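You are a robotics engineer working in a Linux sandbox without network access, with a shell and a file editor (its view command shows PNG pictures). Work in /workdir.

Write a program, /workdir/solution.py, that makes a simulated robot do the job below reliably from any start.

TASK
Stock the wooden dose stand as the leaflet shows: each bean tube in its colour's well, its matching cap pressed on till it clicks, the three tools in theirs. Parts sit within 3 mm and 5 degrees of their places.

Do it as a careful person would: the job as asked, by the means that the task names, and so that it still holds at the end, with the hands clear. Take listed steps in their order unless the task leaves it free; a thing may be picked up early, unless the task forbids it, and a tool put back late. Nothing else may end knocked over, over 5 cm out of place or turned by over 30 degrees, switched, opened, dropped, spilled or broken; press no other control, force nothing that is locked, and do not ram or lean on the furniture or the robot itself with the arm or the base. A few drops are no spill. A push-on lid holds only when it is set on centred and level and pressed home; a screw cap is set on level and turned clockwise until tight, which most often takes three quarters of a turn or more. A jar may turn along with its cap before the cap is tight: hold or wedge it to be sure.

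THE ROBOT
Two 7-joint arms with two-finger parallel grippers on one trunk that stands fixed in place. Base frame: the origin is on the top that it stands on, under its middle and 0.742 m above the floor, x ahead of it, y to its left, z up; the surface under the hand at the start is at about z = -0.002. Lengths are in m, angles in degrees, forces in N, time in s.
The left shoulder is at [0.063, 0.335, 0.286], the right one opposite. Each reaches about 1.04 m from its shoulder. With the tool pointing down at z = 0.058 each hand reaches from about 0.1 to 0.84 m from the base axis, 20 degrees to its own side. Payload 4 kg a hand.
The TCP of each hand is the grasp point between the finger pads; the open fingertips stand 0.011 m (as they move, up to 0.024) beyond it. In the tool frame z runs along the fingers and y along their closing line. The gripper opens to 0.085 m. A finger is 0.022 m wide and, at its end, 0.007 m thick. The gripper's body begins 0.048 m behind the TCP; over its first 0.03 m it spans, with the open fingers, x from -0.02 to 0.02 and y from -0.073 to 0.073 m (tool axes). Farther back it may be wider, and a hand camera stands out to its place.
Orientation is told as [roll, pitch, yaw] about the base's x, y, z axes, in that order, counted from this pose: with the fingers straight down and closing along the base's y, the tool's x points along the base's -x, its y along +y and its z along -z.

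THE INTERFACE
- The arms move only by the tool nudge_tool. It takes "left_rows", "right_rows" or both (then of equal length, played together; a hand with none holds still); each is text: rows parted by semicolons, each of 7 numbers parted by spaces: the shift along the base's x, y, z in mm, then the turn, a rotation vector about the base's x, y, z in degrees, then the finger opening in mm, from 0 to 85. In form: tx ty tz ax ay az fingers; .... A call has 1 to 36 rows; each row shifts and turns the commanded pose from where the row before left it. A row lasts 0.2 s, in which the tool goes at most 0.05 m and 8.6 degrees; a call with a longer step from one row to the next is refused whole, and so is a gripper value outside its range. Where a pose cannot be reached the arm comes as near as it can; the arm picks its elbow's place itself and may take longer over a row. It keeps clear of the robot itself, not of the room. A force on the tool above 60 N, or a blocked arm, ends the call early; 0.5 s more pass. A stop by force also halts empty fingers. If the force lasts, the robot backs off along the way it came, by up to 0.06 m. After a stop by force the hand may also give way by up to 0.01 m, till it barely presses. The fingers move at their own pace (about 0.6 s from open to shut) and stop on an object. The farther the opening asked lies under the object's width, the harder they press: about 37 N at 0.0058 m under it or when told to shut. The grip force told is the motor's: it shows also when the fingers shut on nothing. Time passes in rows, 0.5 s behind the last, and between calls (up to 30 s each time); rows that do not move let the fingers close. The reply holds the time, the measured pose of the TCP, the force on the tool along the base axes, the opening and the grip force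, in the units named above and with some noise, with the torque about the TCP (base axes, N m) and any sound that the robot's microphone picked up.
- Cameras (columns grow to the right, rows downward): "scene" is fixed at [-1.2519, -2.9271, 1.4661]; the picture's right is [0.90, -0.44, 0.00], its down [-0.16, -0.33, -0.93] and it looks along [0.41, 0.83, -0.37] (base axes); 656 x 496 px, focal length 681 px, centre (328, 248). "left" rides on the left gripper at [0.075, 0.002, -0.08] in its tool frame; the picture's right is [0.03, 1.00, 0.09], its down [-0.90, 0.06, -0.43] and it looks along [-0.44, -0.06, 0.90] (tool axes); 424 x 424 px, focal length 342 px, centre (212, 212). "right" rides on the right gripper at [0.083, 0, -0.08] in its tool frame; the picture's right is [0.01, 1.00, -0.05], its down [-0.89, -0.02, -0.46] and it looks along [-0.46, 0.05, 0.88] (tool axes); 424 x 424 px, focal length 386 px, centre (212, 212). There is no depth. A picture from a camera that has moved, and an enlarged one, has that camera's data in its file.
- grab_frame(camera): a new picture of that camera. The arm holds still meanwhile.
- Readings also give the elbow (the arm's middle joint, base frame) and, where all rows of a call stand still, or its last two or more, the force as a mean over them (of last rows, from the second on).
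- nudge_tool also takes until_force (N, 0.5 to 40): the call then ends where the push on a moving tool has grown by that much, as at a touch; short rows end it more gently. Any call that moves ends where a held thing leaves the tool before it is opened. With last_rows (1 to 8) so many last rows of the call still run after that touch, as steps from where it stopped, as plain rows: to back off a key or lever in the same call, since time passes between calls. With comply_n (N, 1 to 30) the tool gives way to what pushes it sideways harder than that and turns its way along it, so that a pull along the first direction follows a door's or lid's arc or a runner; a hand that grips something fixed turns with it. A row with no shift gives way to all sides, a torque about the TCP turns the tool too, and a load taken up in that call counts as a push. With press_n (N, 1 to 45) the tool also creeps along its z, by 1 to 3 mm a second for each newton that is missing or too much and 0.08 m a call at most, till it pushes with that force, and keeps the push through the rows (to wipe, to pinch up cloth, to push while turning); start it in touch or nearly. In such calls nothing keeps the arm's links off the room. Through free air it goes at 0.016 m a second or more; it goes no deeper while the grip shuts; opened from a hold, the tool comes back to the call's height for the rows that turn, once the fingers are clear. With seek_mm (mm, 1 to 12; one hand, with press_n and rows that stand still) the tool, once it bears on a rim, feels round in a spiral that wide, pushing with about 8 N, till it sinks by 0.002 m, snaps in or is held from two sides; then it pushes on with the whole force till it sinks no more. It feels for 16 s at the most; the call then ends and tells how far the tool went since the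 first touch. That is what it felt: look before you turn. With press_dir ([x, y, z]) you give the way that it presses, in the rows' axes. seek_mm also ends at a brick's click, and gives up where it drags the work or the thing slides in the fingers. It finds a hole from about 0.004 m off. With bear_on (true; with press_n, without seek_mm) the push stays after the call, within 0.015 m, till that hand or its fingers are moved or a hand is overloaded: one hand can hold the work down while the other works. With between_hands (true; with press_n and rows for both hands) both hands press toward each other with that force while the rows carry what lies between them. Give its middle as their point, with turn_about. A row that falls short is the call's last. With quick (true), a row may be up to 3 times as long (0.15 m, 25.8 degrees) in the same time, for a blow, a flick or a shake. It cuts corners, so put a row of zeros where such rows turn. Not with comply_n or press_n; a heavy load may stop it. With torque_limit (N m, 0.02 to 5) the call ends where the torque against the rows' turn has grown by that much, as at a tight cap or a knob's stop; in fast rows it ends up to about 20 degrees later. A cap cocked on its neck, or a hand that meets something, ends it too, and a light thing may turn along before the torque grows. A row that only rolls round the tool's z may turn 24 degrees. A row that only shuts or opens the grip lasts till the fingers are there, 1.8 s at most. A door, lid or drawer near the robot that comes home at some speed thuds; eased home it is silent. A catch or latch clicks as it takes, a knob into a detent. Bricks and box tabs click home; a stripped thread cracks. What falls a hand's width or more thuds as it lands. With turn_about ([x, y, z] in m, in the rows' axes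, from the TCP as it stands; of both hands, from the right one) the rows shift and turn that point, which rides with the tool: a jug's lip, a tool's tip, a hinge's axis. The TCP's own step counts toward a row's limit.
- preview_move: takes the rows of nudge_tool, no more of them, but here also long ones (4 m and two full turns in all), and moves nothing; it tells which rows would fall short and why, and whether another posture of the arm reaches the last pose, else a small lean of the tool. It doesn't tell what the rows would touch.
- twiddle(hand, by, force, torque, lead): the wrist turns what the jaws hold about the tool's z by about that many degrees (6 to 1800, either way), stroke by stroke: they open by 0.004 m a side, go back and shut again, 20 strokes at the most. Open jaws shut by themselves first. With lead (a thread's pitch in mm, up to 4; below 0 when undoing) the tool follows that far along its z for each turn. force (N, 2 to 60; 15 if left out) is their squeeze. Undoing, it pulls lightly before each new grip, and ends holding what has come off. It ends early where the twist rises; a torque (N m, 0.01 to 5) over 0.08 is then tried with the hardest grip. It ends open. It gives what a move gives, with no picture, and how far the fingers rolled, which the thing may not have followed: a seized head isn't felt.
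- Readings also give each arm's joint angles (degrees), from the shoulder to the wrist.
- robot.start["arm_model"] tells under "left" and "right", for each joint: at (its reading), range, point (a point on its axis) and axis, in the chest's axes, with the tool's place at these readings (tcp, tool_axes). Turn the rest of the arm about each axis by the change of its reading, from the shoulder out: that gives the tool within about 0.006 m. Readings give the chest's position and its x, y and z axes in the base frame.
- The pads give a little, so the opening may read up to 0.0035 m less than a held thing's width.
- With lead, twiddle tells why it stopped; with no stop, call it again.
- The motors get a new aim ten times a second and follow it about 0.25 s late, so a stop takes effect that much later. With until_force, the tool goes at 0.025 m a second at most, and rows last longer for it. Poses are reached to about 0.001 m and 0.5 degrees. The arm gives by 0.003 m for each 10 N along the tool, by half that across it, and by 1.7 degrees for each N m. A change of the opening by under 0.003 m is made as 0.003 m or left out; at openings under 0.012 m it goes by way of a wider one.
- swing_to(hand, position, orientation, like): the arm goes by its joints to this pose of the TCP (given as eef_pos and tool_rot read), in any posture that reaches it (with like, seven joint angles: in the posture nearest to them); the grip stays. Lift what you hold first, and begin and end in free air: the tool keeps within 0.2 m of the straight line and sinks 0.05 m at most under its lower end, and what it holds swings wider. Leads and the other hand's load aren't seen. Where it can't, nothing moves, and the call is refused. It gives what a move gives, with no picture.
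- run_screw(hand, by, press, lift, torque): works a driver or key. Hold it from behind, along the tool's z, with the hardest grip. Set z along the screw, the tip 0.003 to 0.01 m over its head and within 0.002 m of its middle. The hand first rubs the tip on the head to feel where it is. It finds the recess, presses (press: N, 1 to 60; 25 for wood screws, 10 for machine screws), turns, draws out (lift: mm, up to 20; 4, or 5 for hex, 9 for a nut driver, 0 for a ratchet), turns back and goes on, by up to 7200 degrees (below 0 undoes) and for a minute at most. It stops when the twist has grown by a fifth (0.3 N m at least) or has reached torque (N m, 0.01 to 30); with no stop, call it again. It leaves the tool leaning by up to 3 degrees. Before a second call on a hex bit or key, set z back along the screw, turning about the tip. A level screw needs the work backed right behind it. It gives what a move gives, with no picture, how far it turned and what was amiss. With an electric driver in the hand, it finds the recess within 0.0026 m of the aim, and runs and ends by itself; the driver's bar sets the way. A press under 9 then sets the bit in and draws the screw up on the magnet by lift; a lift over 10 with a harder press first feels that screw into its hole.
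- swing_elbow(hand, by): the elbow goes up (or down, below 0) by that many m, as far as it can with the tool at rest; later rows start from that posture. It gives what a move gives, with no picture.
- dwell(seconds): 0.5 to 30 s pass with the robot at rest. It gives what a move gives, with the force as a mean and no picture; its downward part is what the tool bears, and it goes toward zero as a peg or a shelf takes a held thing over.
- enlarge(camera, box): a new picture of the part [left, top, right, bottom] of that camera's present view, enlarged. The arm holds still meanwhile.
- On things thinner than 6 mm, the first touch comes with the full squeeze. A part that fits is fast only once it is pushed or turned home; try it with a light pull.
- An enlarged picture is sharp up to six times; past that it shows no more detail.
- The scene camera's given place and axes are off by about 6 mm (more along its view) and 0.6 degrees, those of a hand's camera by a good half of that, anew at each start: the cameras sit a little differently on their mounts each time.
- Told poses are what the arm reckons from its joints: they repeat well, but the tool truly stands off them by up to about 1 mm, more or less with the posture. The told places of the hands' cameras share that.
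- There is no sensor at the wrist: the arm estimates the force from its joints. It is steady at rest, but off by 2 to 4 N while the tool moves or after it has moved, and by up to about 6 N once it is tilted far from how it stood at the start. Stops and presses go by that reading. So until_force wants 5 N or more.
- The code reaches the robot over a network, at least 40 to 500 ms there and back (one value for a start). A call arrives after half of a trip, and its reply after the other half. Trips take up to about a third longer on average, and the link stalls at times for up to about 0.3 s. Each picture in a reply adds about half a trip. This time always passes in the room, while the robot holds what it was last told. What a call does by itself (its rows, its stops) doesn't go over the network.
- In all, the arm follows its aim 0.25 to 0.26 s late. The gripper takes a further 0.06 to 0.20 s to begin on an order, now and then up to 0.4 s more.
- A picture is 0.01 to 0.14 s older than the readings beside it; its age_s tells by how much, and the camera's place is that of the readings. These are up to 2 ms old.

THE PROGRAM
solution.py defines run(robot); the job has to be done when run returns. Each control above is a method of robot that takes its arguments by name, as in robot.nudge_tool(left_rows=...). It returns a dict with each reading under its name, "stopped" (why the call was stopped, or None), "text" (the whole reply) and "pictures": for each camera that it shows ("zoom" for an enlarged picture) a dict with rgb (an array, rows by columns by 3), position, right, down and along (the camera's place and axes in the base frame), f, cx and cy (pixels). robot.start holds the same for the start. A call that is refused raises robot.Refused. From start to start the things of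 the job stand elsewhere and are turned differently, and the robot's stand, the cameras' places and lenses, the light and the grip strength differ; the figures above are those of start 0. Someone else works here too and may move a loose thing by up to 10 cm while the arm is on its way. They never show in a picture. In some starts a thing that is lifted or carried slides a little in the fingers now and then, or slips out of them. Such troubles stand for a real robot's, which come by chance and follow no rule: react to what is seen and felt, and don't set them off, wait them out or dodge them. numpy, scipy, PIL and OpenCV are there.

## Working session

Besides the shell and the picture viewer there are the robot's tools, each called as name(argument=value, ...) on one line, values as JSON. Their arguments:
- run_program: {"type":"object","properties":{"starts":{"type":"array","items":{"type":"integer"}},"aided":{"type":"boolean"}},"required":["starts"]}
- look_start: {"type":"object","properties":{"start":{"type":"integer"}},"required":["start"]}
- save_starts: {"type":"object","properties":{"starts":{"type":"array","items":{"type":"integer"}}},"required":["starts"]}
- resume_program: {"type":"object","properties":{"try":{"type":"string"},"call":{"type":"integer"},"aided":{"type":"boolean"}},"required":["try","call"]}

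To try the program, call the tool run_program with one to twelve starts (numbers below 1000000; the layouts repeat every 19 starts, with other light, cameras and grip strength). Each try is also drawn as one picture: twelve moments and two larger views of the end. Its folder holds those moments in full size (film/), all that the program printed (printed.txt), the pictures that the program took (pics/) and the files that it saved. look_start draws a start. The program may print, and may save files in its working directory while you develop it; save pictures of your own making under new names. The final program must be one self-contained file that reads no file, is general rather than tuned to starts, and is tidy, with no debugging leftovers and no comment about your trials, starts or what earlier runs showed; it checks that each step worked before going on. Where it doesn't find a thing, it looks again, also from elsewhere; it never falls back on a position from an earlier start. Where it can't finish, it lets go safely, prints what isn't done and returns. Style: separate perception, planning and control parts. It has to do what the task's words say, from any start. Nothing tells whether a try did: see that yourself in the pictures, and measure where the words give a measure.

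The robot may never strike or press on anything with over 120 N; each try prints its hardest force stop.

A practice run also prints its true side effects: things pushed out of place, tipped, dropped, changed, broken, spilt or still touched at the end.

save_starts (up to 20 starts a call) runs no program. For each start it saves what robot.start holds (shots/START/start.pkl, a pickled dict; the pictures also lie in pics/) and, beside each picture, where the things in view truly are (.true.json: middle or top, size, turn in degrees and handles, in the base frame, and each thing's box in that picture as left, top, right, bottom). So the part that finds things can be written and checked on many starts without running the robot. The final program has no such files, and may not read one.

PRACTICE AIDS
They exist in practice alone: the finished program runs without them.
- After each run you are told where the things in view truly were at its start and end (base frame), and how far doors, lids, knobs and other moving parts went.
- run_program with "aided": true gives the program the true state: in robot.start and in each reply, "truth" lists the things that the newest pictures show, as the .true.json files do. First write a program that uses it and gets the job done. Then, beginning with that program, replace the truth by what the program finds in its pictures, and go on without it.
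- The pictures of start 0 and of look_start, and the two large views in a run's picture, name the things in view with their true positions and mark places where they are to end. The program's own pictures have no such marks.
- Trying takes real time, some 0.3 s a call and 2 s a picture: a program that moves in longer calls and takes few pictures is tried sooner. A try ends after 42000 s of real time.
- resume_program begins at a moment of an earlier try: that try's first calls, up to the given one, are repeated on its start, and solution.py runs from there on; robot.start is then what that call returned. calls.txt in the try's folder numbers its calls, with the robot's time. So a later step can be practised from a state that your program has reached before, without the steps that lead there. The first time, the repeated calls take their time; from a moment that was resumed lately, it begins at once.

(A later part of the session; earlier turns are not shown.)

```bash
cd /workdir && cat src/21_stand.py src/22_room.py src/23_parts.py src/24_clutter.py
```

```text
def in_sight(points, eye, solids, steps=24):
    """Whether the eye's way to each point is free of these solids, tried in so many steps."""
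    shape, points = points.shape[:-1], points.reshape(-1, 3)
    lengths = 1.5 * MM + 0.3 * np.linspace(0, 1, steps) ** 2
    ways = points + np.minimum.outer(lengths, norm(eye - points))[..., None] * unit(eye - points)
    extent = norm(points - points[:1]).max(initial=0)
    free = np.ones(len(points), bool)
    for solid in solids:
        close = ways[(solid.distance(ways[:, :1]) <= extent).any(axis=1)]
        if len(close):
            free &= (solid.distance(close) > 0).all(axis=0)
    return free.reshape(shape)


def robust_step(jacobian, offsets, weights, tolerance, spread, taken):
    """The parameter step that explains the offsets; all steps together stay near the spread."""
    step = np.zeros(jacobian.shape[1])
    for widening in (4, 2, 1, 1):
        trust = weights / (1 + ((offsets - jacobian @ step) / (tolerance * widening)) ** 2)
        weighted = jacobian.T * trust / MM ** 2
        step = np.linalg.solve(weighted @ jacobian + np.diag(spread ** -2.0),
                               weighted @ offsets - taken / spread ** 2)
    return step


def overlay(views, points):
    """The median colour of these points over the views that show them; NaN where none does."""
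    layers = np.sort([np.where(view.shows(points)[..., None], view.colours(points), np.nan)
                      for view in views], axis=0)
    middle = np.isfinite(layers).sum(axis=0, keepdims=True) // 2
    return np.take_along_axis(layers, middle, axis=0)[0]


def level_grid(area, step, height):
    xs, ys = (np.arange(low, high + step / 2, step) for low, high in area)
    return lattice(xs, ys, [height]).reshape(len(xs), len(ys), 3)


WORK_AREA = ((-0.04, 0.8), (-0.6, 0.62))


def find_stand(views):
    """Matches the pattern of dark wells on the table as seen from above; None if there is none."""
    step = 2.5 * MM
    grid = level_grid(WORK_AREA, step, STAND_HEIGHT - 4 * MM)
    above = overlay(views, grid).max(axis=-1)
    above = np.log(np.nan_to_num(above, nan=np.nanmedian(above)) + 15)
    above -= blur(above, 6)
    patch = level_grid(((-0.15, 0.15),) * 2, step, 0.0)
    best, stand = 0.45, None
    for yaw in np.arange(-180, 180, 2) * DEG:
        gaps = norm(patch[:, :, None] - WELLS @ turned(yaw).T) - WELL_RADII
        pattern = ramp(gaps.min(axis=-1), -step, step).astype(np.float32)
        pattern -= blur(pattern, 6)
        match = cv2.filter2D(above, -1, pattern)
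        energy = cv2.filter2D(above ** 2, -1, (gaps.min(axis=-1) < 0.02).astype(np.float32))
        match /= np.sqrt((np.maximum(energy, 0) + 10) * np.sum(pattern ** 2))
        if match.max() > best:
            best = match.max()
            stand = Stand(frame(turned(yaw), grid.reshape(-1, 3)[match.argmax()]))
    return stand


def well_outline(stand):
    """Points and tangents on the edges of the coloured rings and of the plain wells."""
    radii = np.where(np.arange(len(WELLS)) < len(COLOURS), RING_RADIUS, WELL_RADII) * stand.scale
    around = circle(UP, 48)
    points = np.vstack([well + radius * around for well, radius in zip(stand.wells, radii)])
    return points, np.tile(np.cross(UP, around), (len(WELLS), 1))


def stand_jacobian(stand, points, across):
    """How edges move with the stand's x, y, yaw, height and size."""
    lever = points - stand.pose[:3, 3]
    return np.column_stack([across[:, :2], np.cross(lever, across)[:, 2], across[:, 2],
                            dot(lever, across)])


def stepped_stand(stand, x, y, yaw, height=0.0, growth=0.0):
    return Stand(frame(turned(yaw) @ stand.pose[:3, :3], stand.pose[:3, 3] + (x, y, height)),
                 stand.scale * (1 + growth))


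def fit_stand(stand, views, solids):
    """Shifts and turns the stand on the table till its wells lie on the edges in the views."""
    spread, taken = np.array([2 * MM, 2 * MM, 0.5 * DEG]), np.zeros(3)
    for window in np.array([5, 4, 3, 2, 1.5]) * MM:
        points, tangents = well_outline(stand)
        rows = []
        for view in views:
            across, offsets, weights = view.edge_offsets(points, tangents, window)
            rows.append(np.column_stack([stand_jacobian(stand, points, across)[:, :3], offsets,
                                         weights * in_sight(points, view.eye, solids)]))
        rows = np.vstack(rows)
        step = robust_step(rows[:, :3], rows[:, 3], rows[:, 4] / 5, window / 3, spread, taken)
        taken += step
        stand = stepped_stand(stand, *step)
    return stand


def calibrate(views, stand):
    """Fits the stand and each camera's error to all views; corrects the views' poses."""
    spread = np.r_[0.02, 0.02, 0.1, 0.001 * MM, 0.05, np.tile([4 * MM] * 3 + [0.4 * DEG] * 3, 2)]
    taken = np.zeros(len(spread))
    for window in np.array([7, 6, 5, 4, 3, 3, 2, 2]) * MM:
        rows = []
        for view in (view for view in views if view.shows(stand.wells).sum() >= 3):
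            points, tangents = well_outline(stand)
            across, offsets, weights = view.edge_offsets(points, tangents, window)
            camera = np.zeros((len(points), len(HANDS), 2, 3))
            motion = np.stack([across, np.cross(points - view.eye, across)], axis=1)
            camera[:, HANDS.index(view.hand)] = -motion @ view.pose[:3, :3]
            rows.append(np.column_stack([stand_jacobian(stand, points, across),
                                         camera.reshape(len(points), -1), offsets, weights]))
        rows = np.vstack(rows)
        step = robust_step(rows[:, :-2], rows[:, -2], rows[:, -1] / 5, window / 3, spread, taken)
        taken += step
        stand = stepped_stand(stand, *step[:5])
        errors = {hand: frame(Rotation.from_rotvec(error[3:]).as_matrix(), error[:3])
                  for hand, error in zip(HANDS, taken[5:].reshape(-1, 6))}
        for view in views:
            view.pose = view.told @ errors[view.hand]
    return stand, errors


LEAFLET_LEAN = 30 * DEG
LEAFLET_ASPECT = 0.73
LEAFLET_PROP = 0.12
HOLDER_SIZE = np.array([0.268, 0.103, 0.023])
HOLDER_DEPTH = 0.017
ROOM_YAWS = np.arange(-20, 20.1, 0.5) * DEG


def shared_support(views, points, tangent):
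    """How well the views that show each point agree on an edge through it."""
    shown = np.array([view.shows(points) for view in views])
    support = np.array([view.edge_support(points, tangent) for view in views])
    return (support * shown).sum(axis=0) / (shown.sum(axis=0) + 0.5)


class EdgeMap:
    """The edges on a level plane that run roughly along the base's x, or along its y."""

    STEP = 0.002
    AREA = ((-0.1, 1.0), (-0.7, 0.8))

    def __init__(self, views, height):
        self.grid = level_grid(self.AREA, self.STEP, height)
        self.xs, self.ys = self.grid[:, 0, 0], self.grid[0, :, 1]
        self.support = np.dstack([shared_support(views, self.grid, tangent)
                                  for tangent in np.eye(3)[:2]]).astype(np.float32)

    def turned(self, yaw):
        """Both maps over the axes of a frame that is turned by the yaw."""
        cells = (self.grid @ turned(yaw).T - self.grid[0, 0]) / self.STEP
        return np.moveaxis(sample(self.support, cells[..., 1::-1]), -1, 0)


def within(values, low, high):
    return (values >= low) & (values <= high)


def find_corner(edges):
    """The frame at the table's far left corner, along whose two edges the walls stand."""
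    found = []
    for yaw in ROOM_YAWS:
        along_x, along_y = edges.turned(yaw)
        left = along_x[within(edges.xs, 0.12, 0.66)].mean(axis=0) * (edges.ys > 0.35)
        y = edges.ys[left.argmax()]
        far = along_y[:, within(edges.ys, y - 0.2, y)].mean(axis=1) * (edges.xs > 0.62)
        found.append((2 * left.max() + far.max(), yaw, edges.xs[far.argmax()], y))
    _, yaw, x, y = max(found)
    return frame(turned(yaw)) @ frame(position=(x, y, edges.grid[0, 0, 2]))


def find_leaflet(views, edges, stand):
    """The card that leans behind the stand: first the line of its foot, then its two sides."""
    found = []
    for yaw in ROOM_YAWS:
        x, y, _ = stand.pose[:3, 3] @ turned(yaw)
        runs = ndimage.uniform_filter1d(edges.turned(yaw)[1], int(0.38 / edges.STEP), axis=1)
        foot = runs[:, within(edges.ys, y - 0.2, y + 0.2)].max(axis=1)
        foot *= within(edges.xs, x + 0.09, x + 0.3)
        found.append((foot.max(), yaw, edges.xs[foot.argmax()]))
    _, yaw, x = max(found)
    card = frame(turned(yaw)) @ frame(turned(0, LEAFLET_LEAN), (x, 0, stand.table_height))
    face = transform(card, lattice([0.0], edges.ys, np.linspace(0.01, 0.25, 40)))
    sides = shared_support(views, face, card[:3, 2]).reshape(len(edges.ys), -1).mean(axis=1)
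    pairs = (sides + sides[:, None]) * within(edges.ys - edges.ys[:, None], 0.36, 0.48)
    right, left = edges.ys[list(np.unravel_index(pairs.argmax(), pairs.shape))]
    return Block(card, (0, right, 0), (LEAFLET_PROP, left, LEAFLET_ASPECT * (left - right)))


def find_next_leaflet(views, leaflet):
    """Another job's card in line with the leaflet, by its left side; a list of one, or of none."""
    ys = leaflet.low[1] - np.arange(0.08, 0.4, 2 * MM)
    face = lattice(np.arange(-10, 11, 2) * MM, ys, np.linspace(0.005, 0.15, 16))
    sides = shared_support(views, transform(leaflet.pose, face), leaflet.pose[:3, 2])
    sides = sides.reshape(-1, len(ys), 16).mean(axis=2).max(axis=0)
    return [Block(leaflet.pose, (-0.01, left - 0.45, 0), (LEAFLET_PROP, left, 0.33))
            for left in ys[sides > max(0.8 * sides.max(), 0.35)][:1]]


def find_holder(views, stand):
    """The grey block in which the tools wait; a list of one, or of none."""
    size = HOLDER_SIZE * stand.scale
    edges = EdgeMap(views, stand.table_height + size[2])
    length, width = np.round(size[:2] / 2 / edges.STEP).astype(int)
    best, holder = 0.3, []
    for yaw in ROOM_YAWS[::2]:
        along_x, along_y = (blur(support, 1) for support in edges.turned(yaw))
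        sides = ndimage.uniform_filter1d(along_x, 2 * length, axis=0)
        ends = ndimage.uniform_filter1d(along_y, 2 * width, axis=1)
        match = sum(np.roll(sides, way * width, 1) + np.roll(ends, way * length, 0)
                    for way in (-1, 1)) / 4
        match *= stand.block.distance(edges.grid @ turned(yaw).T) > size[1] / 3
        if match.max() > best:
            best = match.max()
            pose = frame(turned(yaw)) @ frame(position=edges.grid.reshape(-1, 3)[match.argmax()])
            holder = [Block(pose, size * (-0.5, -0.5, -1), size * (0.5, 0.5, 0))]
    return holder


EDGE_TRUST = {"beans": 0.3, "glass": 0.7}
VIEW_ANGLES = np.linspace(2, 178, 45) * DEG


def filled(shape, points, materials, skin=0.0):
    """Whether each point, in the part's frame, lies inside one of these materials."""
    heights, radii = points[..., 2], norm(points[..., :2])
    return np.any([within(heights, bottom + skin / 9, top - skin / 9) & (material in materials)
                   & (radii < np.interp(heights, (bottom, top), ends) - skin)
                   for material, (bottom, top, *ends) in zip(shape.materials, shape.profile)], axis=0)


def spread_evenly(weights, count):
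    """The indices of so many items, drawn at equal steps of their summed weight."""
    summed = np.cumsum(weights)
    return np.searchsorted(summed, (np.arange(count) + 0.5) / count * summed[-1])


def outline(shape, eye, count):
    """Points and tangents of the edges that an eye in the xz plane of the part's frame sees."""
    points, tangents, trust = [], [], []
    for material, (bottom, top, lower, upper) in zip(shape.materials, shape.profile):
        for height, radius in ((bottom, lower), (top, upper)):
            around = heading(np.arange(0, 2 * np.pi, MM / 2 / radius))
            points.extend(height * UP + radius * around)
            tangents.extend(np.cross(UP, around))
        slope = (upper - lower) / (top - bottom)
        cosine = (lower + slope * (eye[2] - bottom)) / eye[0]
        for side in (-1, 1) if abs(cosine) < 1 else ():
            out = heading(side * np.arccos(cosine))
            line = np.linspace(bottom * UP + lower * out, top * UP + upper * out,
                               int(2 * (top - bottom) / MM))
            points.extend(line)
            tangents.extend([unit(UP + slope * out)] * len(line))
        trust += [EDGE_TRUST.get(material, 1.0)] * (len(points) - len(trust))
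    points, tangents = np.array(points), np.array(tangents)
    toward = unit(eye - points)
    sight = points + np.geomspace(MM / 2, 0.1, 30)[:, None, None] * toward
    seen = ~filled(shape, sight, shape.cues, MM / 4).any(axis=0)
    chosen = spread_evenly(seen * norm(np.cross(tangents, toward)) * trust, count)
    return points[chosen], tangents[chosen]


def patches(shape, eye, count):
    """For each telling material: points on it that the eye sees, and how much of it shows."""
    middle = shape.height / 2 * UP
    along, side = unit(middle - eye), np.array([0.0, 1.0, 0.0])
    plane = middle + lattice(np.arange(-60, 61, 2), np.arange(-26, 27, 2)) * MM @ [
        np.cross(along, side), side]
    rays = plane + np.arange(-60, 61, 2)[:, None, None] * MM * unit(plane - eye)
    spots, shares = [], []
    for cue in shape.cues:
        opaque = shape.cues if cue == "beans" else shape.materials
        struck = rays[filled(shape, rays, opaque).argmax(axis=0), np.arange(len(plane))]
        inset = ndimage.distance_transform_edt(filled(shape, struck, [cue]).reshape(61, 27)).ravel()
        spots.append(struck[spread_evenly(np.minimum(inset, 2) ** 2, count)])
        shares.append(ramp(inset.sum(), 0, 80))
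    return spots, shares


@lru_cache(maxsize=None)
def templates(shape, near):
    """The outline and the patches for each of the view angles."""
    eyes = shape.height / 2 * UP + (0.17 if near else 0.5) * turned(0, VIEW_ANGLES)[:, :, 2]
    rows = [(*outline(shape, eye, 48), *patches(shape, eye, 10)) for eye in eyes]
    return [np.array(column) for column in zip(*rows)]


def facing(part, eye):
    """The part's frame, turned about its axis so that x points toward the eye."""
    side = unit(np.cross(part.axis, eye - part.foot))
    return frame(np.stack([np.cross(side, part.axis), side, part.axis], axis=-1), part.foot)


def hue_and_saturation(rgb):
    red, green, blue = np.moveaxis(rgb, -1, 0)
    return (np.arctan2(np.sqrt(3) * (green - blue), 2 * red - green - blue),
            (largest(rgb) + largest(-rgb)) / (largest(rgb) + 12))


class Palette:
    """The colours of the wells' rings in this light."""

    def __init__(self, views, stand):
        rings = np.nanmedian(overlay(views, stand.rings), axis=1)
        self.balance = rings[WHITE].mean() / rings[WHITE]
        self.hues, _ = hue_and_saturation(rings[:WHITE] * self.balance)
        # The table and the beans are brownish, so warm hues have to be stronger to count.
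        self.palest = np.where(np.cos(self.hues - 25 * DEG) > 0.5, 0.27, 0.125)

    def confirms(self, stand, views, solids):
        """Whether the views show the edges and the colours of the rings where they should be."""
        points, tangents = well_outline(stand)
        edges, colours = [0.0] * 5, [1.0] * 3
        for view in views:
            seen = view.shows(points) & in_sight(points, view.eye, solids)
            edges.extend(view.edge_support(points, tangents)[seen])
            for well, ring in enumerate(stand.rings):
                seen = view.shows(ring) & in_sight(ring, view.eye, solids)
                colours.extend(self.likeness(view, view.project(ring), "plastic", well)[seen])
        return np.mean(edges) > 0.45 and np.mean(colours) > 0.5

    def busy(self, view):
        """One where a picture shows anything but the bare table: edges, colour or darkness."""
        _, saturation = hue_and_saturation(view.smooth * self.balance)
        slope = np.hypot(*norm(np.array(view.gradients)))
        marked = ((slope > 0.06) | (saturation > 0.33) | (view.shade < 0.4)).astype(np.float32)
        return cv2.erode(cv2.dilate(marked, np.ones((15, 15))), np.ones((13, 13)))

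    def likeness(self, view, pixels, material, well):
        """From 0 to 1: how much each pixel looks like this material of the part for a well."""
        hue, saturation = hue_and_saturation(sample(view.smooth, pixels) * self.balance)
        shade, plain = sample(view.shade, pixels), ramp(saturation, 0.45, 0.28)
        if material == "metal":
            return plain
        if material == "black":
            return plain * ramp(shade, 0.75, 0.45)
        if material == "beans":
            return ramp(saturation, 0.6, 0.4) * ramp(shade, 0.8, 0.55)
        if material == "wood":
            return (ramp(np.abs(hue - 33 * DEG), 30 * DEG, 15 * DEG) * ramp(saturation, 0.1, 0.22)
                    * ramp(saturation, 0.65, 0.5) * ramp(shade, 0.18, 0.3))
        if well == WHITE:
            return plain * ramp(shade, 0.42, 0.62)
        off = np.abs(wrap(hue[..., None] - self.hues))
        lead = np.delete(off, well, axis=-1).min(axis=-1) - off[..., well]
        return (ramp(lead, -6 * DEG, 6 * DEG) * ramp(off[..., well], 35 * DEG, 20 * DEG)
                * ramp(saturation / self.palest[well], 1, 1.75))


def evidence(view, guesses, palette, solids):
    """For a stack of guesses: the support of the edges and of each cue, and the weight of each."""
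    toward = view.eye - guesses.middle
    near = np.median(norm(toward)) < 0.28
    index = np.abs(angle_between(guesses.axis, toward)[:, None] - VIEW_ANGLES).argmin(axis=1)
    edges, tangents, spots, shares = (column[index] for column in templates(guesses.shape, near))
    poses = facing(guesses, view.eye)
    points = [transform(poses, local * guesses.scale) for local in (edges, *spots.swapaxes(0, 1))]
    values = [view.edge_support(points[0], tangents @ poses[:, :3, :3].swapaxes(1, 2), 1 + near)]
    values += [palette.likeness(view, view.project(spot), cue, guesses.well)
               for spot, cue in zip(points[1:], guesses.shape.cues)]
    if guesses.shape is CAP and guesses.well != WHITE:
        around = view.project(1.5 * points[0][:, ::4] - 0.5 * guesses.middle[:, None])
        spill = palette.likeness(view, around, "plastic", guesses.well).mean(axis=1, keepdims=True)
        values[1] *= ramp(spill, 0.9, 0.55)
    steps = 24 if len(index) == 1 else 1
    weights = [view.shows(group) & in_sight(group, view.eye, solids, steps) for group in points]
    shares = np.column_stack([np.ones(len(index)), shares]).T
    return (shares * [(value * weight).mean(axis=1) for value, weight in zip(values, weights)],
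            shares * [weight.mean(axis=1) for weight in weights])


def score_guesses(views, guesses, palette, solids, screens=()):
    """How well the views bear out each of a stack of guesses; about 1 for a clear part. It may
    be sunk into the solids and hidden behind the screens."""
    levels = np.array([[CUE_LEVELS[cue]] for cue in guesses.shape.cues])
    support, weight = totals = np.zeros((2, 1 + len(levels), len(guesses.foot)))
    for view in views:
        hopeful = support[0] > 0.3 * (weight[0] - 1.4)
        shown = np.flatnonzero(hopeful & view.shows(guesses.middle))
        for first in range(0, len(shown), 2000):
            batch = shown[first:first + 2000]
            batch = batch[in_sight(guesses[batch].middle, view.eye, screens, 8)]
            if len(batch):
                totals[:, :, batch] += evidence(view, guesses[batch], palette, solids)
    edges = support[0] / (np.maximum(weight[0], 0.55 * min(len(views), 3)) + 0.1)
    cues = (support[1:] / levels + 0.04) / (weight[1:] + 0.05)
    agreement = np.interp(cues, (0.25, 0.9, 2), (0, 0.97, 1.15)).prod(axis=0)
    return edges * agreement / guesses.shape.clear_score


def hinted(views, part, palette, points):
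    """The points near which most views show the part's first cue, the likeliest first."""
    total, count = np.zeros((2, len(points)))
    for view in views:
        pixels = np.moveaxis(np.mgrid[:view.rgb.shape[0]:2, :view.rgb.shape[1]:2][::-1], 0, -1)
        cue = palette.likeness(view, pixels, part.shape.cues[0], part.well)
        size = 1 + 2 * int(part.radius / 2 * view.focal / max(view.eye[2] - 0.04, 0.1))
        hint = blur(ndimage.maximum_filter(cue, size), size / 4) * palette.busy(view)[::2, ::2]
        shown = np.flatnonzero(total > 0.5 * count - 1.3)
        shown = shown[view.shows(points[shown])]
        total[shown] += sample(hint, view.project(points[shown]) / 2)
        count[shown] += 1
    share = total / (count + 0.2)
    return points[np.argsort(-share)[:np.sum(share > 0.4)]]


def right_way_round(cap, views):
    """The cap, turned over if close views show its hollow in the face that was taken for its top."""
    around, votes = circle(cap.axis, 36), 0.0
    for view in (view for view in views if view.pixel_size(cap.middle) < 0.6 * MM):
        side = dot(unit(view.eye - cap.middle), cap.axis)
        bore = (cap.top if side > 0 else cap.foot) + CAP_BORE * cap.scale * around
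        support = view.edge_support(bore, np.cross(cap.axis, around)).mean()
        votes += side * (abs(side) > 0.4) * (support - 0.5)
    return replace(cap, foot=cap.top, axis=-cap.axis) if votes > 0 else cap


def lying_slope(shape):
    """How far the axis rises from foot to top when a part lies on its side."""
    return max(np.arctan2(shape.profile[:, 3] - shape.profile[0, 2], shape.profile[:, 1]).max(), 0)


def part_edges(part, view, window, solids):
    """Measures a part's outline in one view."""
    pose = facing(part, view.eye)
    points, tangents = outline(part.shape, (view.eye - part.foot) @ pose[:3, :3] / part.scale, 240)
    points, tangents = transform(pose, points * part.scale), tangents @ pose[:3, :3].T
    across, offsets, weights = view.edge_offsets(points, tangents, window)
    return points, across, offsets, weights * in_sight(points, view.eye, solids)


def fit_part(part, views, spread, solids=(), axes=np.eye(3), window=4 * MM):
    """Shifts and turns a part, about as far as the spread along and about these axes allows,
    till its outline lies on the edges in the views."""
    taken = np.zeros(6)
    for width in np.geomspace(window, MM, 5):
        pivot, rows = part.grip, []
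        for view in views:
            points, across, offsets, weights = part_edges(part, view, width, solids)
            rows.append(np.column_stack([across @ axes, np.cross(points - pivot, across) @ axes,
                                         offsets, weights]))
        rows = np.vstack(rows)
        step = robust_step(rows[:, :6], rows[:, 6], rows[:, 7], width / 3, spread, taken)
        taken += step
        turn = Rotation.from_rotvec(axes @ step[3:]).as_matrix()
        part = part.moved(frame(turn, pivot - turn @ pivot + axes @ step[:3]))
    return part


def find_clutter(views, palette, known, corner):
    """The other things on the table: the space above it through which no view sees it bare."""
    step = 0.01
    cells = level_grid(((0.0, 0.8), (-0.7, 0.6)), step, corner[2, 3] + 0.015)[:, :, None]
    cells = cells + np.arange(0, 0.28, step)[:, None] * UP
    taken = (transform(np.linalg.inv(corner), cells)[..., :2] < -0.04).all(axis=-1)
    votes = np.zeros(taken.shape)
    for view in views:
        pixels, shown = view.project(cells[taken]), view.shows(cells[taken])
        explained = cv2.dilate(view.silhouette(known), np.ones((11, 11)))
        votes[taken] += shown & (sample(explained, pixels) < 0.5)
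        taken[taken] = ~shown | (sample(palette.busy(view), pixels) > 0.5)
    taken = ndimage.binary_opening(taken & (votes >= 2), np.ones((3, 3, 1)))
    return Cloud(cells[np.logical_and.accumulate(taken, axis=2)], step / 2)
```

```bash
cd /workdir && cat src/25_scene.py src/30_planning.py src/31_transfer.py src/40_control.py
```

```text
RESTING = np.array([4 * MM, 4 * MM, 0.3 * MM, 0.2 * DEG, 0.2 * DEG, 6 * DEG])
LEANING = np.array([4 * MM, 4 * MM, 4 * MM, 6 * DEG, 6 * DEG, 6 * DEG])
PINCHED = np.array([2 * MM, 0.5 * MM, 2 * MM, 0.7 * DEG, 3 * DEG, 0.7 * DEG])
FAINT, CLEAR = 0.45, 0.75


class Scene:
    """What is known of the room, of the table and of the things on it."""

    def __init__(self, views, stand, posts):
        self.stand = stand
        self.posts = posts
        self.palette = Palette(views, stand)
        edges = EdgeMap(views, stand.table_height)
        self.corner = find_corner(edges)
        leaflet = find_leaflet(views, edges, stand)
        self.leaflets = [leaflet, *find_next_leaflet(views, leaflet)]
        self.holder = []
        self.clutter = []
        self.parts = {}

    @property
    def floor(self):
        return self.stand.table_height

    @property
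    def supports(self):
        return [self.stand.block, *self.holder]

    @property
    def screens(self):
        return [*self.leaflets, *self.posts]

    @property
    def walls(self):
        return [Block(self.corner, (-2, 0.008, -1), (1, 1, 2)),
                Block(self.corner, (0.008, -2, -1), (1, 1, 2))]

    def rods(self, *but):
        return [part.rod for step, part in self.parts.items() if step not in but]

    def obstacles(self, *but):
        return [*self.supports, *self.screens, *self.walls, *self.clutter, *self.rods(*but)]

    def is_seated(self, step):
        part, seat = self.parts[step], self.stand.seat(*step)
        return norm(part.middle - seat.middle) < 3 * MM and angle_between(part.axis, UP) < 5 * DEG

    def survey(self, views):
        """Takes stock of the whole table."""
        self.holder = find_holder(views, self.stand)
        self.update(views, FAINT + 0.1)
        known = [*self.supports, *self.screens, *self.rods()]
        self.clutter = [find_clutter(views, self.palette, known, self.corner)]

    def update(self, views, least_score):
        """Checks the loose parts that the views show, and looks for those that are missing."""
        for step, part in list(self.parts.items()):
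            if not self.is_seated(step) and sum(view.shows(part.middle) for view in views) >= 2:
                self.follow(step, views)
        for step in sorted(STEPS, key=lambda step: (step[0] is FUNNEL, step[1] >= WHITE)):
            if step not in self.parts:
                score, part = self.find(step, views)
                if score >= least_score:
                    self.parts[step] = part

    def bases(self, part):
        """The points that a part may rest on: of the table, the stand, the holder, their wells."""
        table = level_grid(WORK_AREA, 3 * MM, self.floor).reshape(-1, 3)
        points = [table[clearance(table[:, None], 0, [*self.walls, *self.supports]) > 2 * MM],
                  [self.stand.seat(part.shape, well).foot for well in range(len(WELLS))]]
        for block in self.supports:
            points.append(table[block.distance(table) < MM] * (1, 1, 0) + block.pose[2, 3] * UP)
        if self.holder and part.shape is not CAP:
            points.append(points[-1] - HOLDER_DEPTH * part.scale * UP)
        return np.vstack(points)

    def attitudes(self, part):
        """Upright, upside down, lying and leaning: the places that a part's first cue may have,
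        its axes, its freedom in a fit, and the doubt in such a match."""
        shape, bases, slope = part.shape, self.bases(part), lying_slope(part.shape)
        lying = shape.profile[0, 2] * np.cos(slope) + shape.cue_height * np.sin(slope)
        sideways = turned(np.arange(0, 360, 9) * DEG, np.pi / 2 - slope)[:, :, 2]
        for height, axes, doubt in ((shape.cue_height, [UP], 0.0),
                                    (shape.height - shape.cue_height, [-UP], 0.08),
                                    (lying, sideways, 0.08)):
            yield bases + height * part.scale * UP, np.array(axes), RESTING, doubt
        space = lattice(*(np.arange(*span, 6 * MM) for span in (*WORK_AREA, (0.012, 0.12))))
        spiral = turned(np.arange(400) * 137.5 * DEG, np.arccos(np.linspace(1, -1, 400)))
        yield space + self.floor * UP, spiral[:, :, 2], LEANING, 0.25

    def find(self, step, views):
        """The score and the pose of the best match for a part in the views."""
        part = self.stand.seat(*step)
        solids = [*self.supports, *self.screens, *self.rods((TUBE, part.well))]
        best = (0.0, part)
        for places, axes, freedom, doubt in self.attitudes(part):
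            places = hinted(views, part, self.palette, places)
            places = places[clearance(places[:, None], 0, solids) > 0.3 * part.radius]
            places = places[:100000 // len(axes)]
            feet = places[:, None] - part.shape.cue_height * part.scale * axes
            guesses = replace(part, foot=feet.reshape(-1, 3), axis=np.tile(axes, (len(places), 1)))
            guesses = guesses[np.minimum(guesses.foot, guesses.top)[:, 2] > self.floor - MM]
            score, match = self.best_match(guesses, views, freedom, 3)
            if score - doubt > best[0]:
                best = (score - doubt, match)
            if best[0] >= CLEAR:
                break
        return best

    def best_match(self, guesses, views, freedom, tries, axes=np.eye(3), costs=0.0):
        """Fits the best few distinct guesses; the score and the pose of the best fit."""
        scores = score_guesses(views, guesses, self.palette, self.supports, self.screens) - costs
        solids = [*self.supports, *self.screens, *self.rods(guesses.step)]
        best = (0.0, None)
        for _ in range(tries):
            if scores.max(initial=0) <= 0.6 * best[0]:
                break
            guess = guesses[scores.argmax()]
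            scores[np.maximum(norm(guesses.foot - guess.foot), norm(guesses.top - guess.top))
                   < 5 * MM] = 0
            showing = [view for view in views if view.shows(guess.middle)]
            part = fit_part(guess, showing, freedom, solids, axes)
            score = score_guesses(views, part[None], self.palette, solids)[0]
            if score > best[0]:
                best = (score, part)
        return best

    def follow(self, step, views):
        """Measures a part anew about where it was, or forgets it if it is not there."""
        part = self.parts[step]
        shifts = level_grid(((-9 * MM, 9 * MM),) * 2, 1.5 * MM, 0.0).reshape(-1, 3)
        guesses = replace(part, foot=part.foot + shifts, axis=np.tile(part.axis, (len(shifts), 1)))
        score, part = self.best_match(guesses, views, RESTING, 1)
        if score < FAINT:
            del self.parts[step]
            return False
        self.parts[step] = right_way_round(part, views) if part.shape is CAP else part
        return True

    def follow_load(self, load, view, tool):
        """A held part, in the tool frame, after it may have slid in the fingers."""
        x, z, angle = lattice(*[np.arange(-10, 11, 2) * MM] * 2, np.arange(-21, 22, 3) * DEG).T
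        axes = turned(0, angle) @ load.axis
        feet = load.grip + np.column_stack([x, 0 * x, z]) - norm(load.grip - load.foot) * axes
        guesses = replace(load, foot=transform(tool, feet), axis=axes @ tool[:3, :3].T)
        score, seen = self.best_match(guesses, [view], PINCHED, 1, tool[:3, :3],
                                      8 * np.hypot(x, z) + 0.3 * np.abs(angle))
        if score < FAINT / 2:
            return load
        expected = load.moved(tool)
        slips = np.array([seen.foot - expected.foot, seen.top - expected.top])
        slid = norm(np.cross(slips, unit(np.array([seen.foot, seen.top]) - view.eye))).max() > MM
        return seen.moved(np.linalg.inv(tool)) if slid else load

    def follow_stand(self, views, solids=(), guess=None):
        """Measures the stand anew, with the parts in it; False if it is not where it was."""
        solids = [*solids, *self.rods()]
        stand = fit_stand(guess or self.stand, views, solids)
        if not self.palette.confirms(stand, views, solids):
            return False
        motion = stand.pose @ np.linalg.inv(self.stand.pose)
        self.parts = {step: part.moved(motion) if self.is_seated(step) else part
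                      for step, part in self.parts.items()}
        self.stand = stand
        return True


# ==================================================================================================
# Planning
# ==================================================================================================

FULL_OPENING = 0.085
ROW_SHIFT = 0.042
ROW_TURN = 8 * DEG

MAST = (
    Rod(np.zeros(3), 0.085 * UP, 0.052),
    Block(frame(), (-0.12, -0.026, 0.08), (0.072, 0.036, 0.105)),
    Rod(np.array([-0.005, 0.0, 0.1]), np.array([-0.2, 0.01, 0.78]), 0.025),
)


@dataclass
class Hull:
    """Balls in the tool frame that stand for the hand and for what it holds."""
    centres: np.ndarray
    radii: np.ndarray

    def __add__(self, other):
        return Hull(np.vstack([self.centres, other.centres]), np.hstack([self.radii, other.radii]))

    @staticmethod
    def around(points, radius):
        return Hull(points, np.full(len(points), radius))


@lru_cache(maxsize=None)
def hand_hull(opening):
    tool = frame()
    palm = Block(tool, (-0.02, -0.04, -0.1), (0.02, 0.04, -0.048))
    connector = Block(tool, (-0.055, -0.02, -0.125), (-0.03, 0.02, -0.082))
    camera = Block(tool, (0.063, -0.024, -0.12), (0.106, 0.024, -0.076))
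    wrist_camera = Block(tool, (0.04, -0.046, -0.175), (0.08, 0.046, -0.13))
    hull = Hull.around(np.outer([-0.125, -0.15, -0.18, -0.21, -0.24], UP), 0.048)
    hull += Hull.around(np.outer([-0.275, -0.31], UP), 0.062)
    for block in (palm, connector, camera, wrist_camera):
        hull += Hull.around(block.points(0.025), 5 * MM)
    for block, step in zip(finger_blocks(opening), itertools.cycle((8, 12, 19, 14, 14))):
        hull += Hull.around(block.points(step * MM), step * MM / 10)
    return hull


def clearance(points, radii, obstacles):
    """The least gap between any ball and any obstacle, for each stack of balls."""
    return np.min([(obstacle.distance(points) - radii).min(axis=-1) for obstacle in obstacles], 0)


class Reach:
    """What one arm can do with its elbow up."""

    def __init__(self, model, chest):
        joints = np.array(model["point"]) + chest
        self.foot = joints[0] * (1, 1, 0)
        self.shoulder = self.foot + joints[1, 2] * UP
        self.upper_arm = norm(joints[3] - joints[1])
        self.forearm = norm(joints[5] - joints[3])
        self.hand = norm(np.array(model["tcp"]) + chest - joints[5])
        self.limits = (np.array(model["range"])[:, 1] - (5, 5, 5, 2, 40, 5, 12)) * DEG
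        outward = np.array([UP, joints[5] - joints[3], model["tool_axes"][2]])
        self.senses = np.ones(7)
        self.senses[[0, 4, 6]] = np.sign(dot(np.array(model["axis"])[[0, 4, 6]], outward))
        self.column = (Rod(self.foot, self.shoulder, 0.05),
                       Rod(self.shoulder - 0.07 * UP, self.shoulder + 0.05 * UP, 0.07),
                       Block(frame(position=self.foot), (-0.05, -0.05, 0), (0.05, 0.05, 0.002)))

    def wrist(self, poses):
        return poses[..., :3, 3] - self.hand * poses[..., :3, 2]

    def elbow(self, poses):
        line = self.wrist(poses) - self.shoulder
        span = norm(line)
        along = (span ** 2 + self.upper_arm ** 2 - self.forearm ** 2) / (2 * span)
        rise = np.sqrt(np.maximum(self.upper_arm ** 2 - along ** 2, 0))
        line = unit(line)
        return (self.shoulder + along[..., None] * line
                + rise[..., None] * unit(UP - line[..., 2:] * line))

    def joint_angles(self, poses):
        wrist, elbow, fingers = self.wrist(poses), self.elbow(poses), poses[..., :3, 2]
        upper_arm, forearm = elbow - self.shoulder, unit(wrist - elbow)
        direction = bearing(wrist - self.foot)
        elbow_axis, wrist_axis = heading(direction + np.pi / 2), np.cross(forearm, fingers)
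        return self.senses * np.stack([
            direction, angle_about(elbow_axis, UP, upper_arm), np.zeros_like(direction),
            angle_between(upper_arm, forearm), angle_about(forearm, elbow_axis, wrist_axis),
            angle_between(forearm, fingers), angle_about(fingers, -wrist_axis, poses[..., :3, 1])], -1)

    def slack(self, poses):
        """The angle left before a joint comes near its end or the arm near a singular pose."""
        angles = np.abs(self.joint_angles(poses))
        return np.min([(self.limits - angles).min(axis=-1),
                       angles[..., 3] - 25 * DEG, angles[..., 5] - 14 * DEG,
                       angle_between(self.wrist(poses) - self.shoulder, UP) - 20 * DEG], axis=0)

    def clearance(self, poses, hull, obstacles):
        """The least gap of the hand, its load and the arm to the obstacles."""
        wrist, elbow = self.wrist(poses)[..., None, :], self.elbow(poses)[..., None, :]
        shares = np.linspace(0.2, 1, 5)[:, None]
        links = np.concatenate([end + shares * (elbow - end) for end in (wrist, self.shoulder)], -2)
        hand = clearance(transform(poses, hull.centres), hull.radii, [*obstacles, *self.column])
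        return np.minimum(hand, clearance(links, 0.06, obstacles))

    def body(self, pose, elbow):
        """The arm as an obstacle to the other one."""
        wrist, fingers = self.wrist(pose), pose[:3, 2]
        return [*self.column, Rod(self.shoulder, elbow, 0.08), Rod(elbow, wrist, 0.08),
                Rod(wrist - 0.06 * fingers, pose[:3, 3] + 0.03 * fingers, 0.08),
                Block(pose, (0, -0.06, -0.19), (0.12, 0.06, -0.06))]

    def coordinates(self, pose, roll=np.pi):
        """Bearing and radius of the wrist, height of the TCP, roll (nearest to this) and tilt."""
        offset = self.wrist(pose) - self.foot
        yaw, tilt = yaw_and_tilt(pose)
        roll = roll + wrap(yaw - bearing(offset) - roll)
        return np.stack([bearing(offset), norm(offset[..., :2]), pose[..., 2, 3], roll, tilt], -1)

    def pose(self, coordinates):
        direction, radius, height, roll, tilt = np.moveaxis(coordinates, -1, 0)
        pose = tool_pose(self.foot + radius[..., None] * heading(direction), direction + roll, tilt)
        pose[..., :2, 3] += self.hand * pose[..., :2, 2]
        pose[..., 2, 3] = height
        return pose

    def sweep(self, corners):
        """Poses a row apart along a polygon in the arm's coordinates, eased in and out."""
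        poses = []
        for start, end in zip(corners, corners[1:]):
            fine = self.pose(np.linspace(start, end, 9))
            rows = 8 * max(max(norm(b[:3, 3] - a[:3, 3]) / ROW_SHIFT,
                               norm(rotation_between(a, b)) / ROW_TURN)
                           for a, b in zip(fine, fine[1:]))
            if rows > 0.01 or not poses:
                poses.extend(self.pose(start + eased(rows)[:, None] * (end - start)))
        return np.array(poses)


def eased(rows):
    """Shares of a way that is so many full rows long, with a half step at either end."""
    steps = np.r_[0.5, np.ones(max(int(np.ceil(rows)) - 1, 0)), 0.5]
    return np.cumsum(steps) / steps.sum()


def plan_route(reach, start, goal, hull, obstacles):
    """Poses that lead clear of everything between two sets of arm coordinates, or None."""
    ends = reach.pose(np.array([start, goal]))
    end_gaps = reach.clearance(ends, hull, obstacles)
    least_slack = min(0.0, reach.slack(ends).min() - 2 * DEG)

    def is_free(poses):
        if reach.slack(poses).min() < least_slack:
            return False
        away = norm(poses[:, None, :2, 3] - ends[:, :2, 3])
        wanted = np.minimum((end_gaps - 2 * MM + 0.15 * away).min(axis=1), 12 * MM)
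        return np.all(reach.clearance(poses, hull, obstacles) >= wanted)

    def raised(coordinates, height):
        return np.r_[coordinates[:2], max(coordinates[2], height), coordinates[3:]]

    level = min(max(start[2], goal[2]), 0.22)
    random = np.random.default_rng(0)
    for attempt in range(150):
        lifts = random.uniform(-0.02, 0.2, 2) if attempt > 6 else [0.025 * attempt] * 2
        first, last = raised(start, level + lifts[0]), raised(goal, level + lifts[1])
        detour = np.linspace(first, last, 3 + attempt % 2 if attempt > 6 else 2)[1:-1]
        detour += random.normal(size=detour.shape) * (20 * DEG, 0.07, 0.03, 35 * DEG, 8 * DEG)
        poses = reach.sweep([start, first, *detour, last, goal])
        if is_free(poses[::4]) and is_free(poses):
            return poses
    return None


YAWS = np.arange(0, 360, 6) * DEG
TILTS = np.array([0, -12, 12, -24, 24, -36, 36, -48, 48]) * DEG
MARGINS = (9 * MM, 4 * MM)
RELEASE_MARGIN = 4 * MM
AMPLE_GAP = 10 * MM


@dataclass
class Grasp:
    """A pose of the tool at a part, reached and left straight from above."""
    pose: np.ndarray
    opening: float
    rise: float
    merit: float

    @property
    def above(self):
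        return shifted(self.pose, self.rise * UP)


def part_hull(part):
    heights = np.linspace(0, part.shape.height, 2 + int(part.shape.height / 0.012))
    rim = part.scale * circle(part.axis)
    return Hull.around(np.vstack([part.at(height) + part.shape.radius_at(height) * rim
                                  for height in heights]), MM)


def pinch_poses(part, poses, floor):
    """The poses moved so that they pinch the part, with the fingertips off the floor."""
    side, fingers = poses[:, :3, 0], poses[:, :3, 2]
    tips = part.at(part.shape.grip_height) + part.shape.grip_depth * fingers
    tips[:, 2] = np.maximum(tips[:, 2], floor + 2 * MM + 0.011 * np.abs(side[:, 2]))
    return frame(poses[:, :3, :3], tips - finger_reach(part.grip_width) * fingers)


def upright_tilt(held):
    """The tilt of the tool at which a part, given in the tool frame, stands upright."""
    return np.arctan2(held.axis[0], -held.axis[2])


def setting_poses(held, foot, yaw, tilt):
    """The tool poses that bring the foot of the held part to this point."""
    rotation = tool_pose(foot, yaw, tilt)[..., :3, :3]
    return frame(rotation, foot - rotation @ held.foot)


def rate_grasps(reach, poses, opening, rise, obstacles, floor):
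    """Those of the poses that the arm can come down to, the roomiest first."""
    ways = shifted(poses[:, None], np.linspace(0, rise, 4)[:, None] * UP)
    slack = reach.slack(ways).min(axis=1)
    hull = hand_hull(round(opening, 3))
    lowest = (transform(poses, hull.centres)[..., 2] - hull.radii).min(axis=1)
    usable = (slack > 0) & (lowest > floor)
    if not usable.any():
        return []
    gaps = reach.clearance(ways[usable], hull, obstacles).min(axis=1)
    roll = reach.coordinates(poses[usable])[:, 3]
    merits = (np.minimum(gaps / AMPLE_GAP, 1) + 0.1 * np.minimum(gaps / 0.03, 1)
              + 0.2 * np.minimum(slack[usable] / (8 * DEG), 1) - 0.02 * np.abs(roll - np.pi))
    return [Grasp(poses[usable][index], opening, rise, merits[index])
            for index in np.argsort(-merits) if gaps[index] > 0]


def plan_picks(reach, part, obstacles, floor):
    """Ways to take an upright part, the best first."""
    rise = part.top[2] - part.at(part.shape.grip_height)[2] + part.shape.grip_depth + 0.025
    grasps = []
    for tilt, margin in itertools.product(TILTS, MARGINS):
        cost = 0.6 * abs(tilt) + 0.4 * (margin < MARGINS[0])
        if grasps and grasps[0].merit > 1.2 - cost:
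            continue
        poses = pinch_poses(part, tool_pose(part.foot, YAWS, tilt), floor)
        rated = rate_grasps(reach, poses, part.grip_width + 2 * margin, rise, obstacles, floor)
        grasps += [replace(grasp, merit=grasp.merit - cost) for grasp in rated]
        grasps.sort(key=lambda grasp: -grasp.merit)
    return grasps


def plan_settings(reach, held, foot, rise, obstacles, floor):
    """Ways to set a held part upright on this point, the best first."""
    poses = setting_poses(held, foot, YAWS, upright_tilt(held))
    return rate_grasps(reach, poses, held.grip_width + 2 * RELEASE_MARGIN, rise, obstacles, floor)


# ==================================================================================================
# Control
# ==================================================================================================

class Setback(Exception):
    """A step did not work out; the job looks again and tries anew."""


class Link:
    """The robot with its latest readings."""

    def __init__(self, robot):
        self.robot = robot
        self.readings = robot.start

    def call(self, control, **arguments):
        try:
            reply = getattr(self.robot, control)(**arguments)
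        except self.robot.Refused as refusal:
            raise Setback(f"{control} was refused: {refusal}") from refusal
        if "time_s" in reply:
            self.readings = reply
        return reply


class Arm:
    """Moves one arm and its fingers."""

    MAX_ROWS = 36

    def __init__(self, link, name):
        self.link = link
        self.name = name
        start = link.robot.start
        self.reach = Reach(start["arm_model"][name], np.array(start["chest position"]))
        self.aim = self.pose
        self.opening = FULL_OPENING

    def read(self, reading):
        return np.array(self.link.readings[f"{self.name}_{reading}"], float)

    @property
    def pose(self):
        rotation = Rotation.from_euler("xyz", self.read("tool_rot"), degrees=True).as_matrix()
        return frame(rotation @ FINGERS_DOWN, self.read("eef_pos"))

    @property
    def coordinates(self):
        roll = np.pi - self.reach.senses[6] * self.read("joint angles")[6] * DEG
        return self.reach.coordinates(self.aim, roll)

    def rows(self, poses):
        steps = [[*(end[:3, 3] - start[:3, 3]) / MM, *rotation_between(start, end) / DEG,
                  self.opening / MM] for start, end in zip([self.aim, *poses], poses)]
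        return ";".join(" ".join(f"{value:.4f}" for value in step) for step in steps)

    def follow(self, poses, **options):
        """Goes through poses a row apart; returns why it stopped early, or None."""
        for first in range(0, len(poses), self.MAX_ROWS):
            batch = poses[first:first + self.MAX_ROWS]
            reply = self.link.call("nudge_tool", **{f"{self.name}_rows": self.rows(batch)},
                                   **options)
            stop = reply["stopped"] or ("out of reach" if "out of reach" in reply["text"] else None)
            self.aim = self.pose if stop else batch[-1]
            if stop:
                return stop
        return None

    def slide(self, goal, step=0.02, **options):
        """Goes straight to a pose nearby."""
        shift, turn = goal[:3, 3] - self.aim[:3, 3], rotation_between(self.aim, goal)
        rows = max(int(np.ceil(max(norm(shift) / step, norm(turn) / ROW_TURN))), 1)
        shares = np.linspace(0, 1, rows + 1)[1:, None]
        rotations = Rotation.from_rotvec(shares * turn).as_matrix() @ self.aim[:3, :3]
        return self.follow(frame(rotations, self.aim[:3, 3] + shares * shift), **options)

    def set_fingers(self, opening):
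        self.opening = min(opening, FULL_OPENING)
        return self.rest()

    def rest(self, rows=2):
        return self.follow([self.aim] * rows)

    def raise_elbow(self):
        """The plans count on an elbow that is up, but it drifts sideways as the hand turns."""
        joints = self.reach.joint_angles(self.aim) / DEG
        angles = Rotation.from_matrix(self.aim[:3, :3] @ FINGERS_DOWN).as_euler("xyz", degrees=True)
        self.link.call("swing_to", hand=self.name, position=self.aim[:3, 3].tolist(),
                       orientation=angles.tolist(), like=joints.tolist())
        self.rest(1)
        self.aim = self.pose
```

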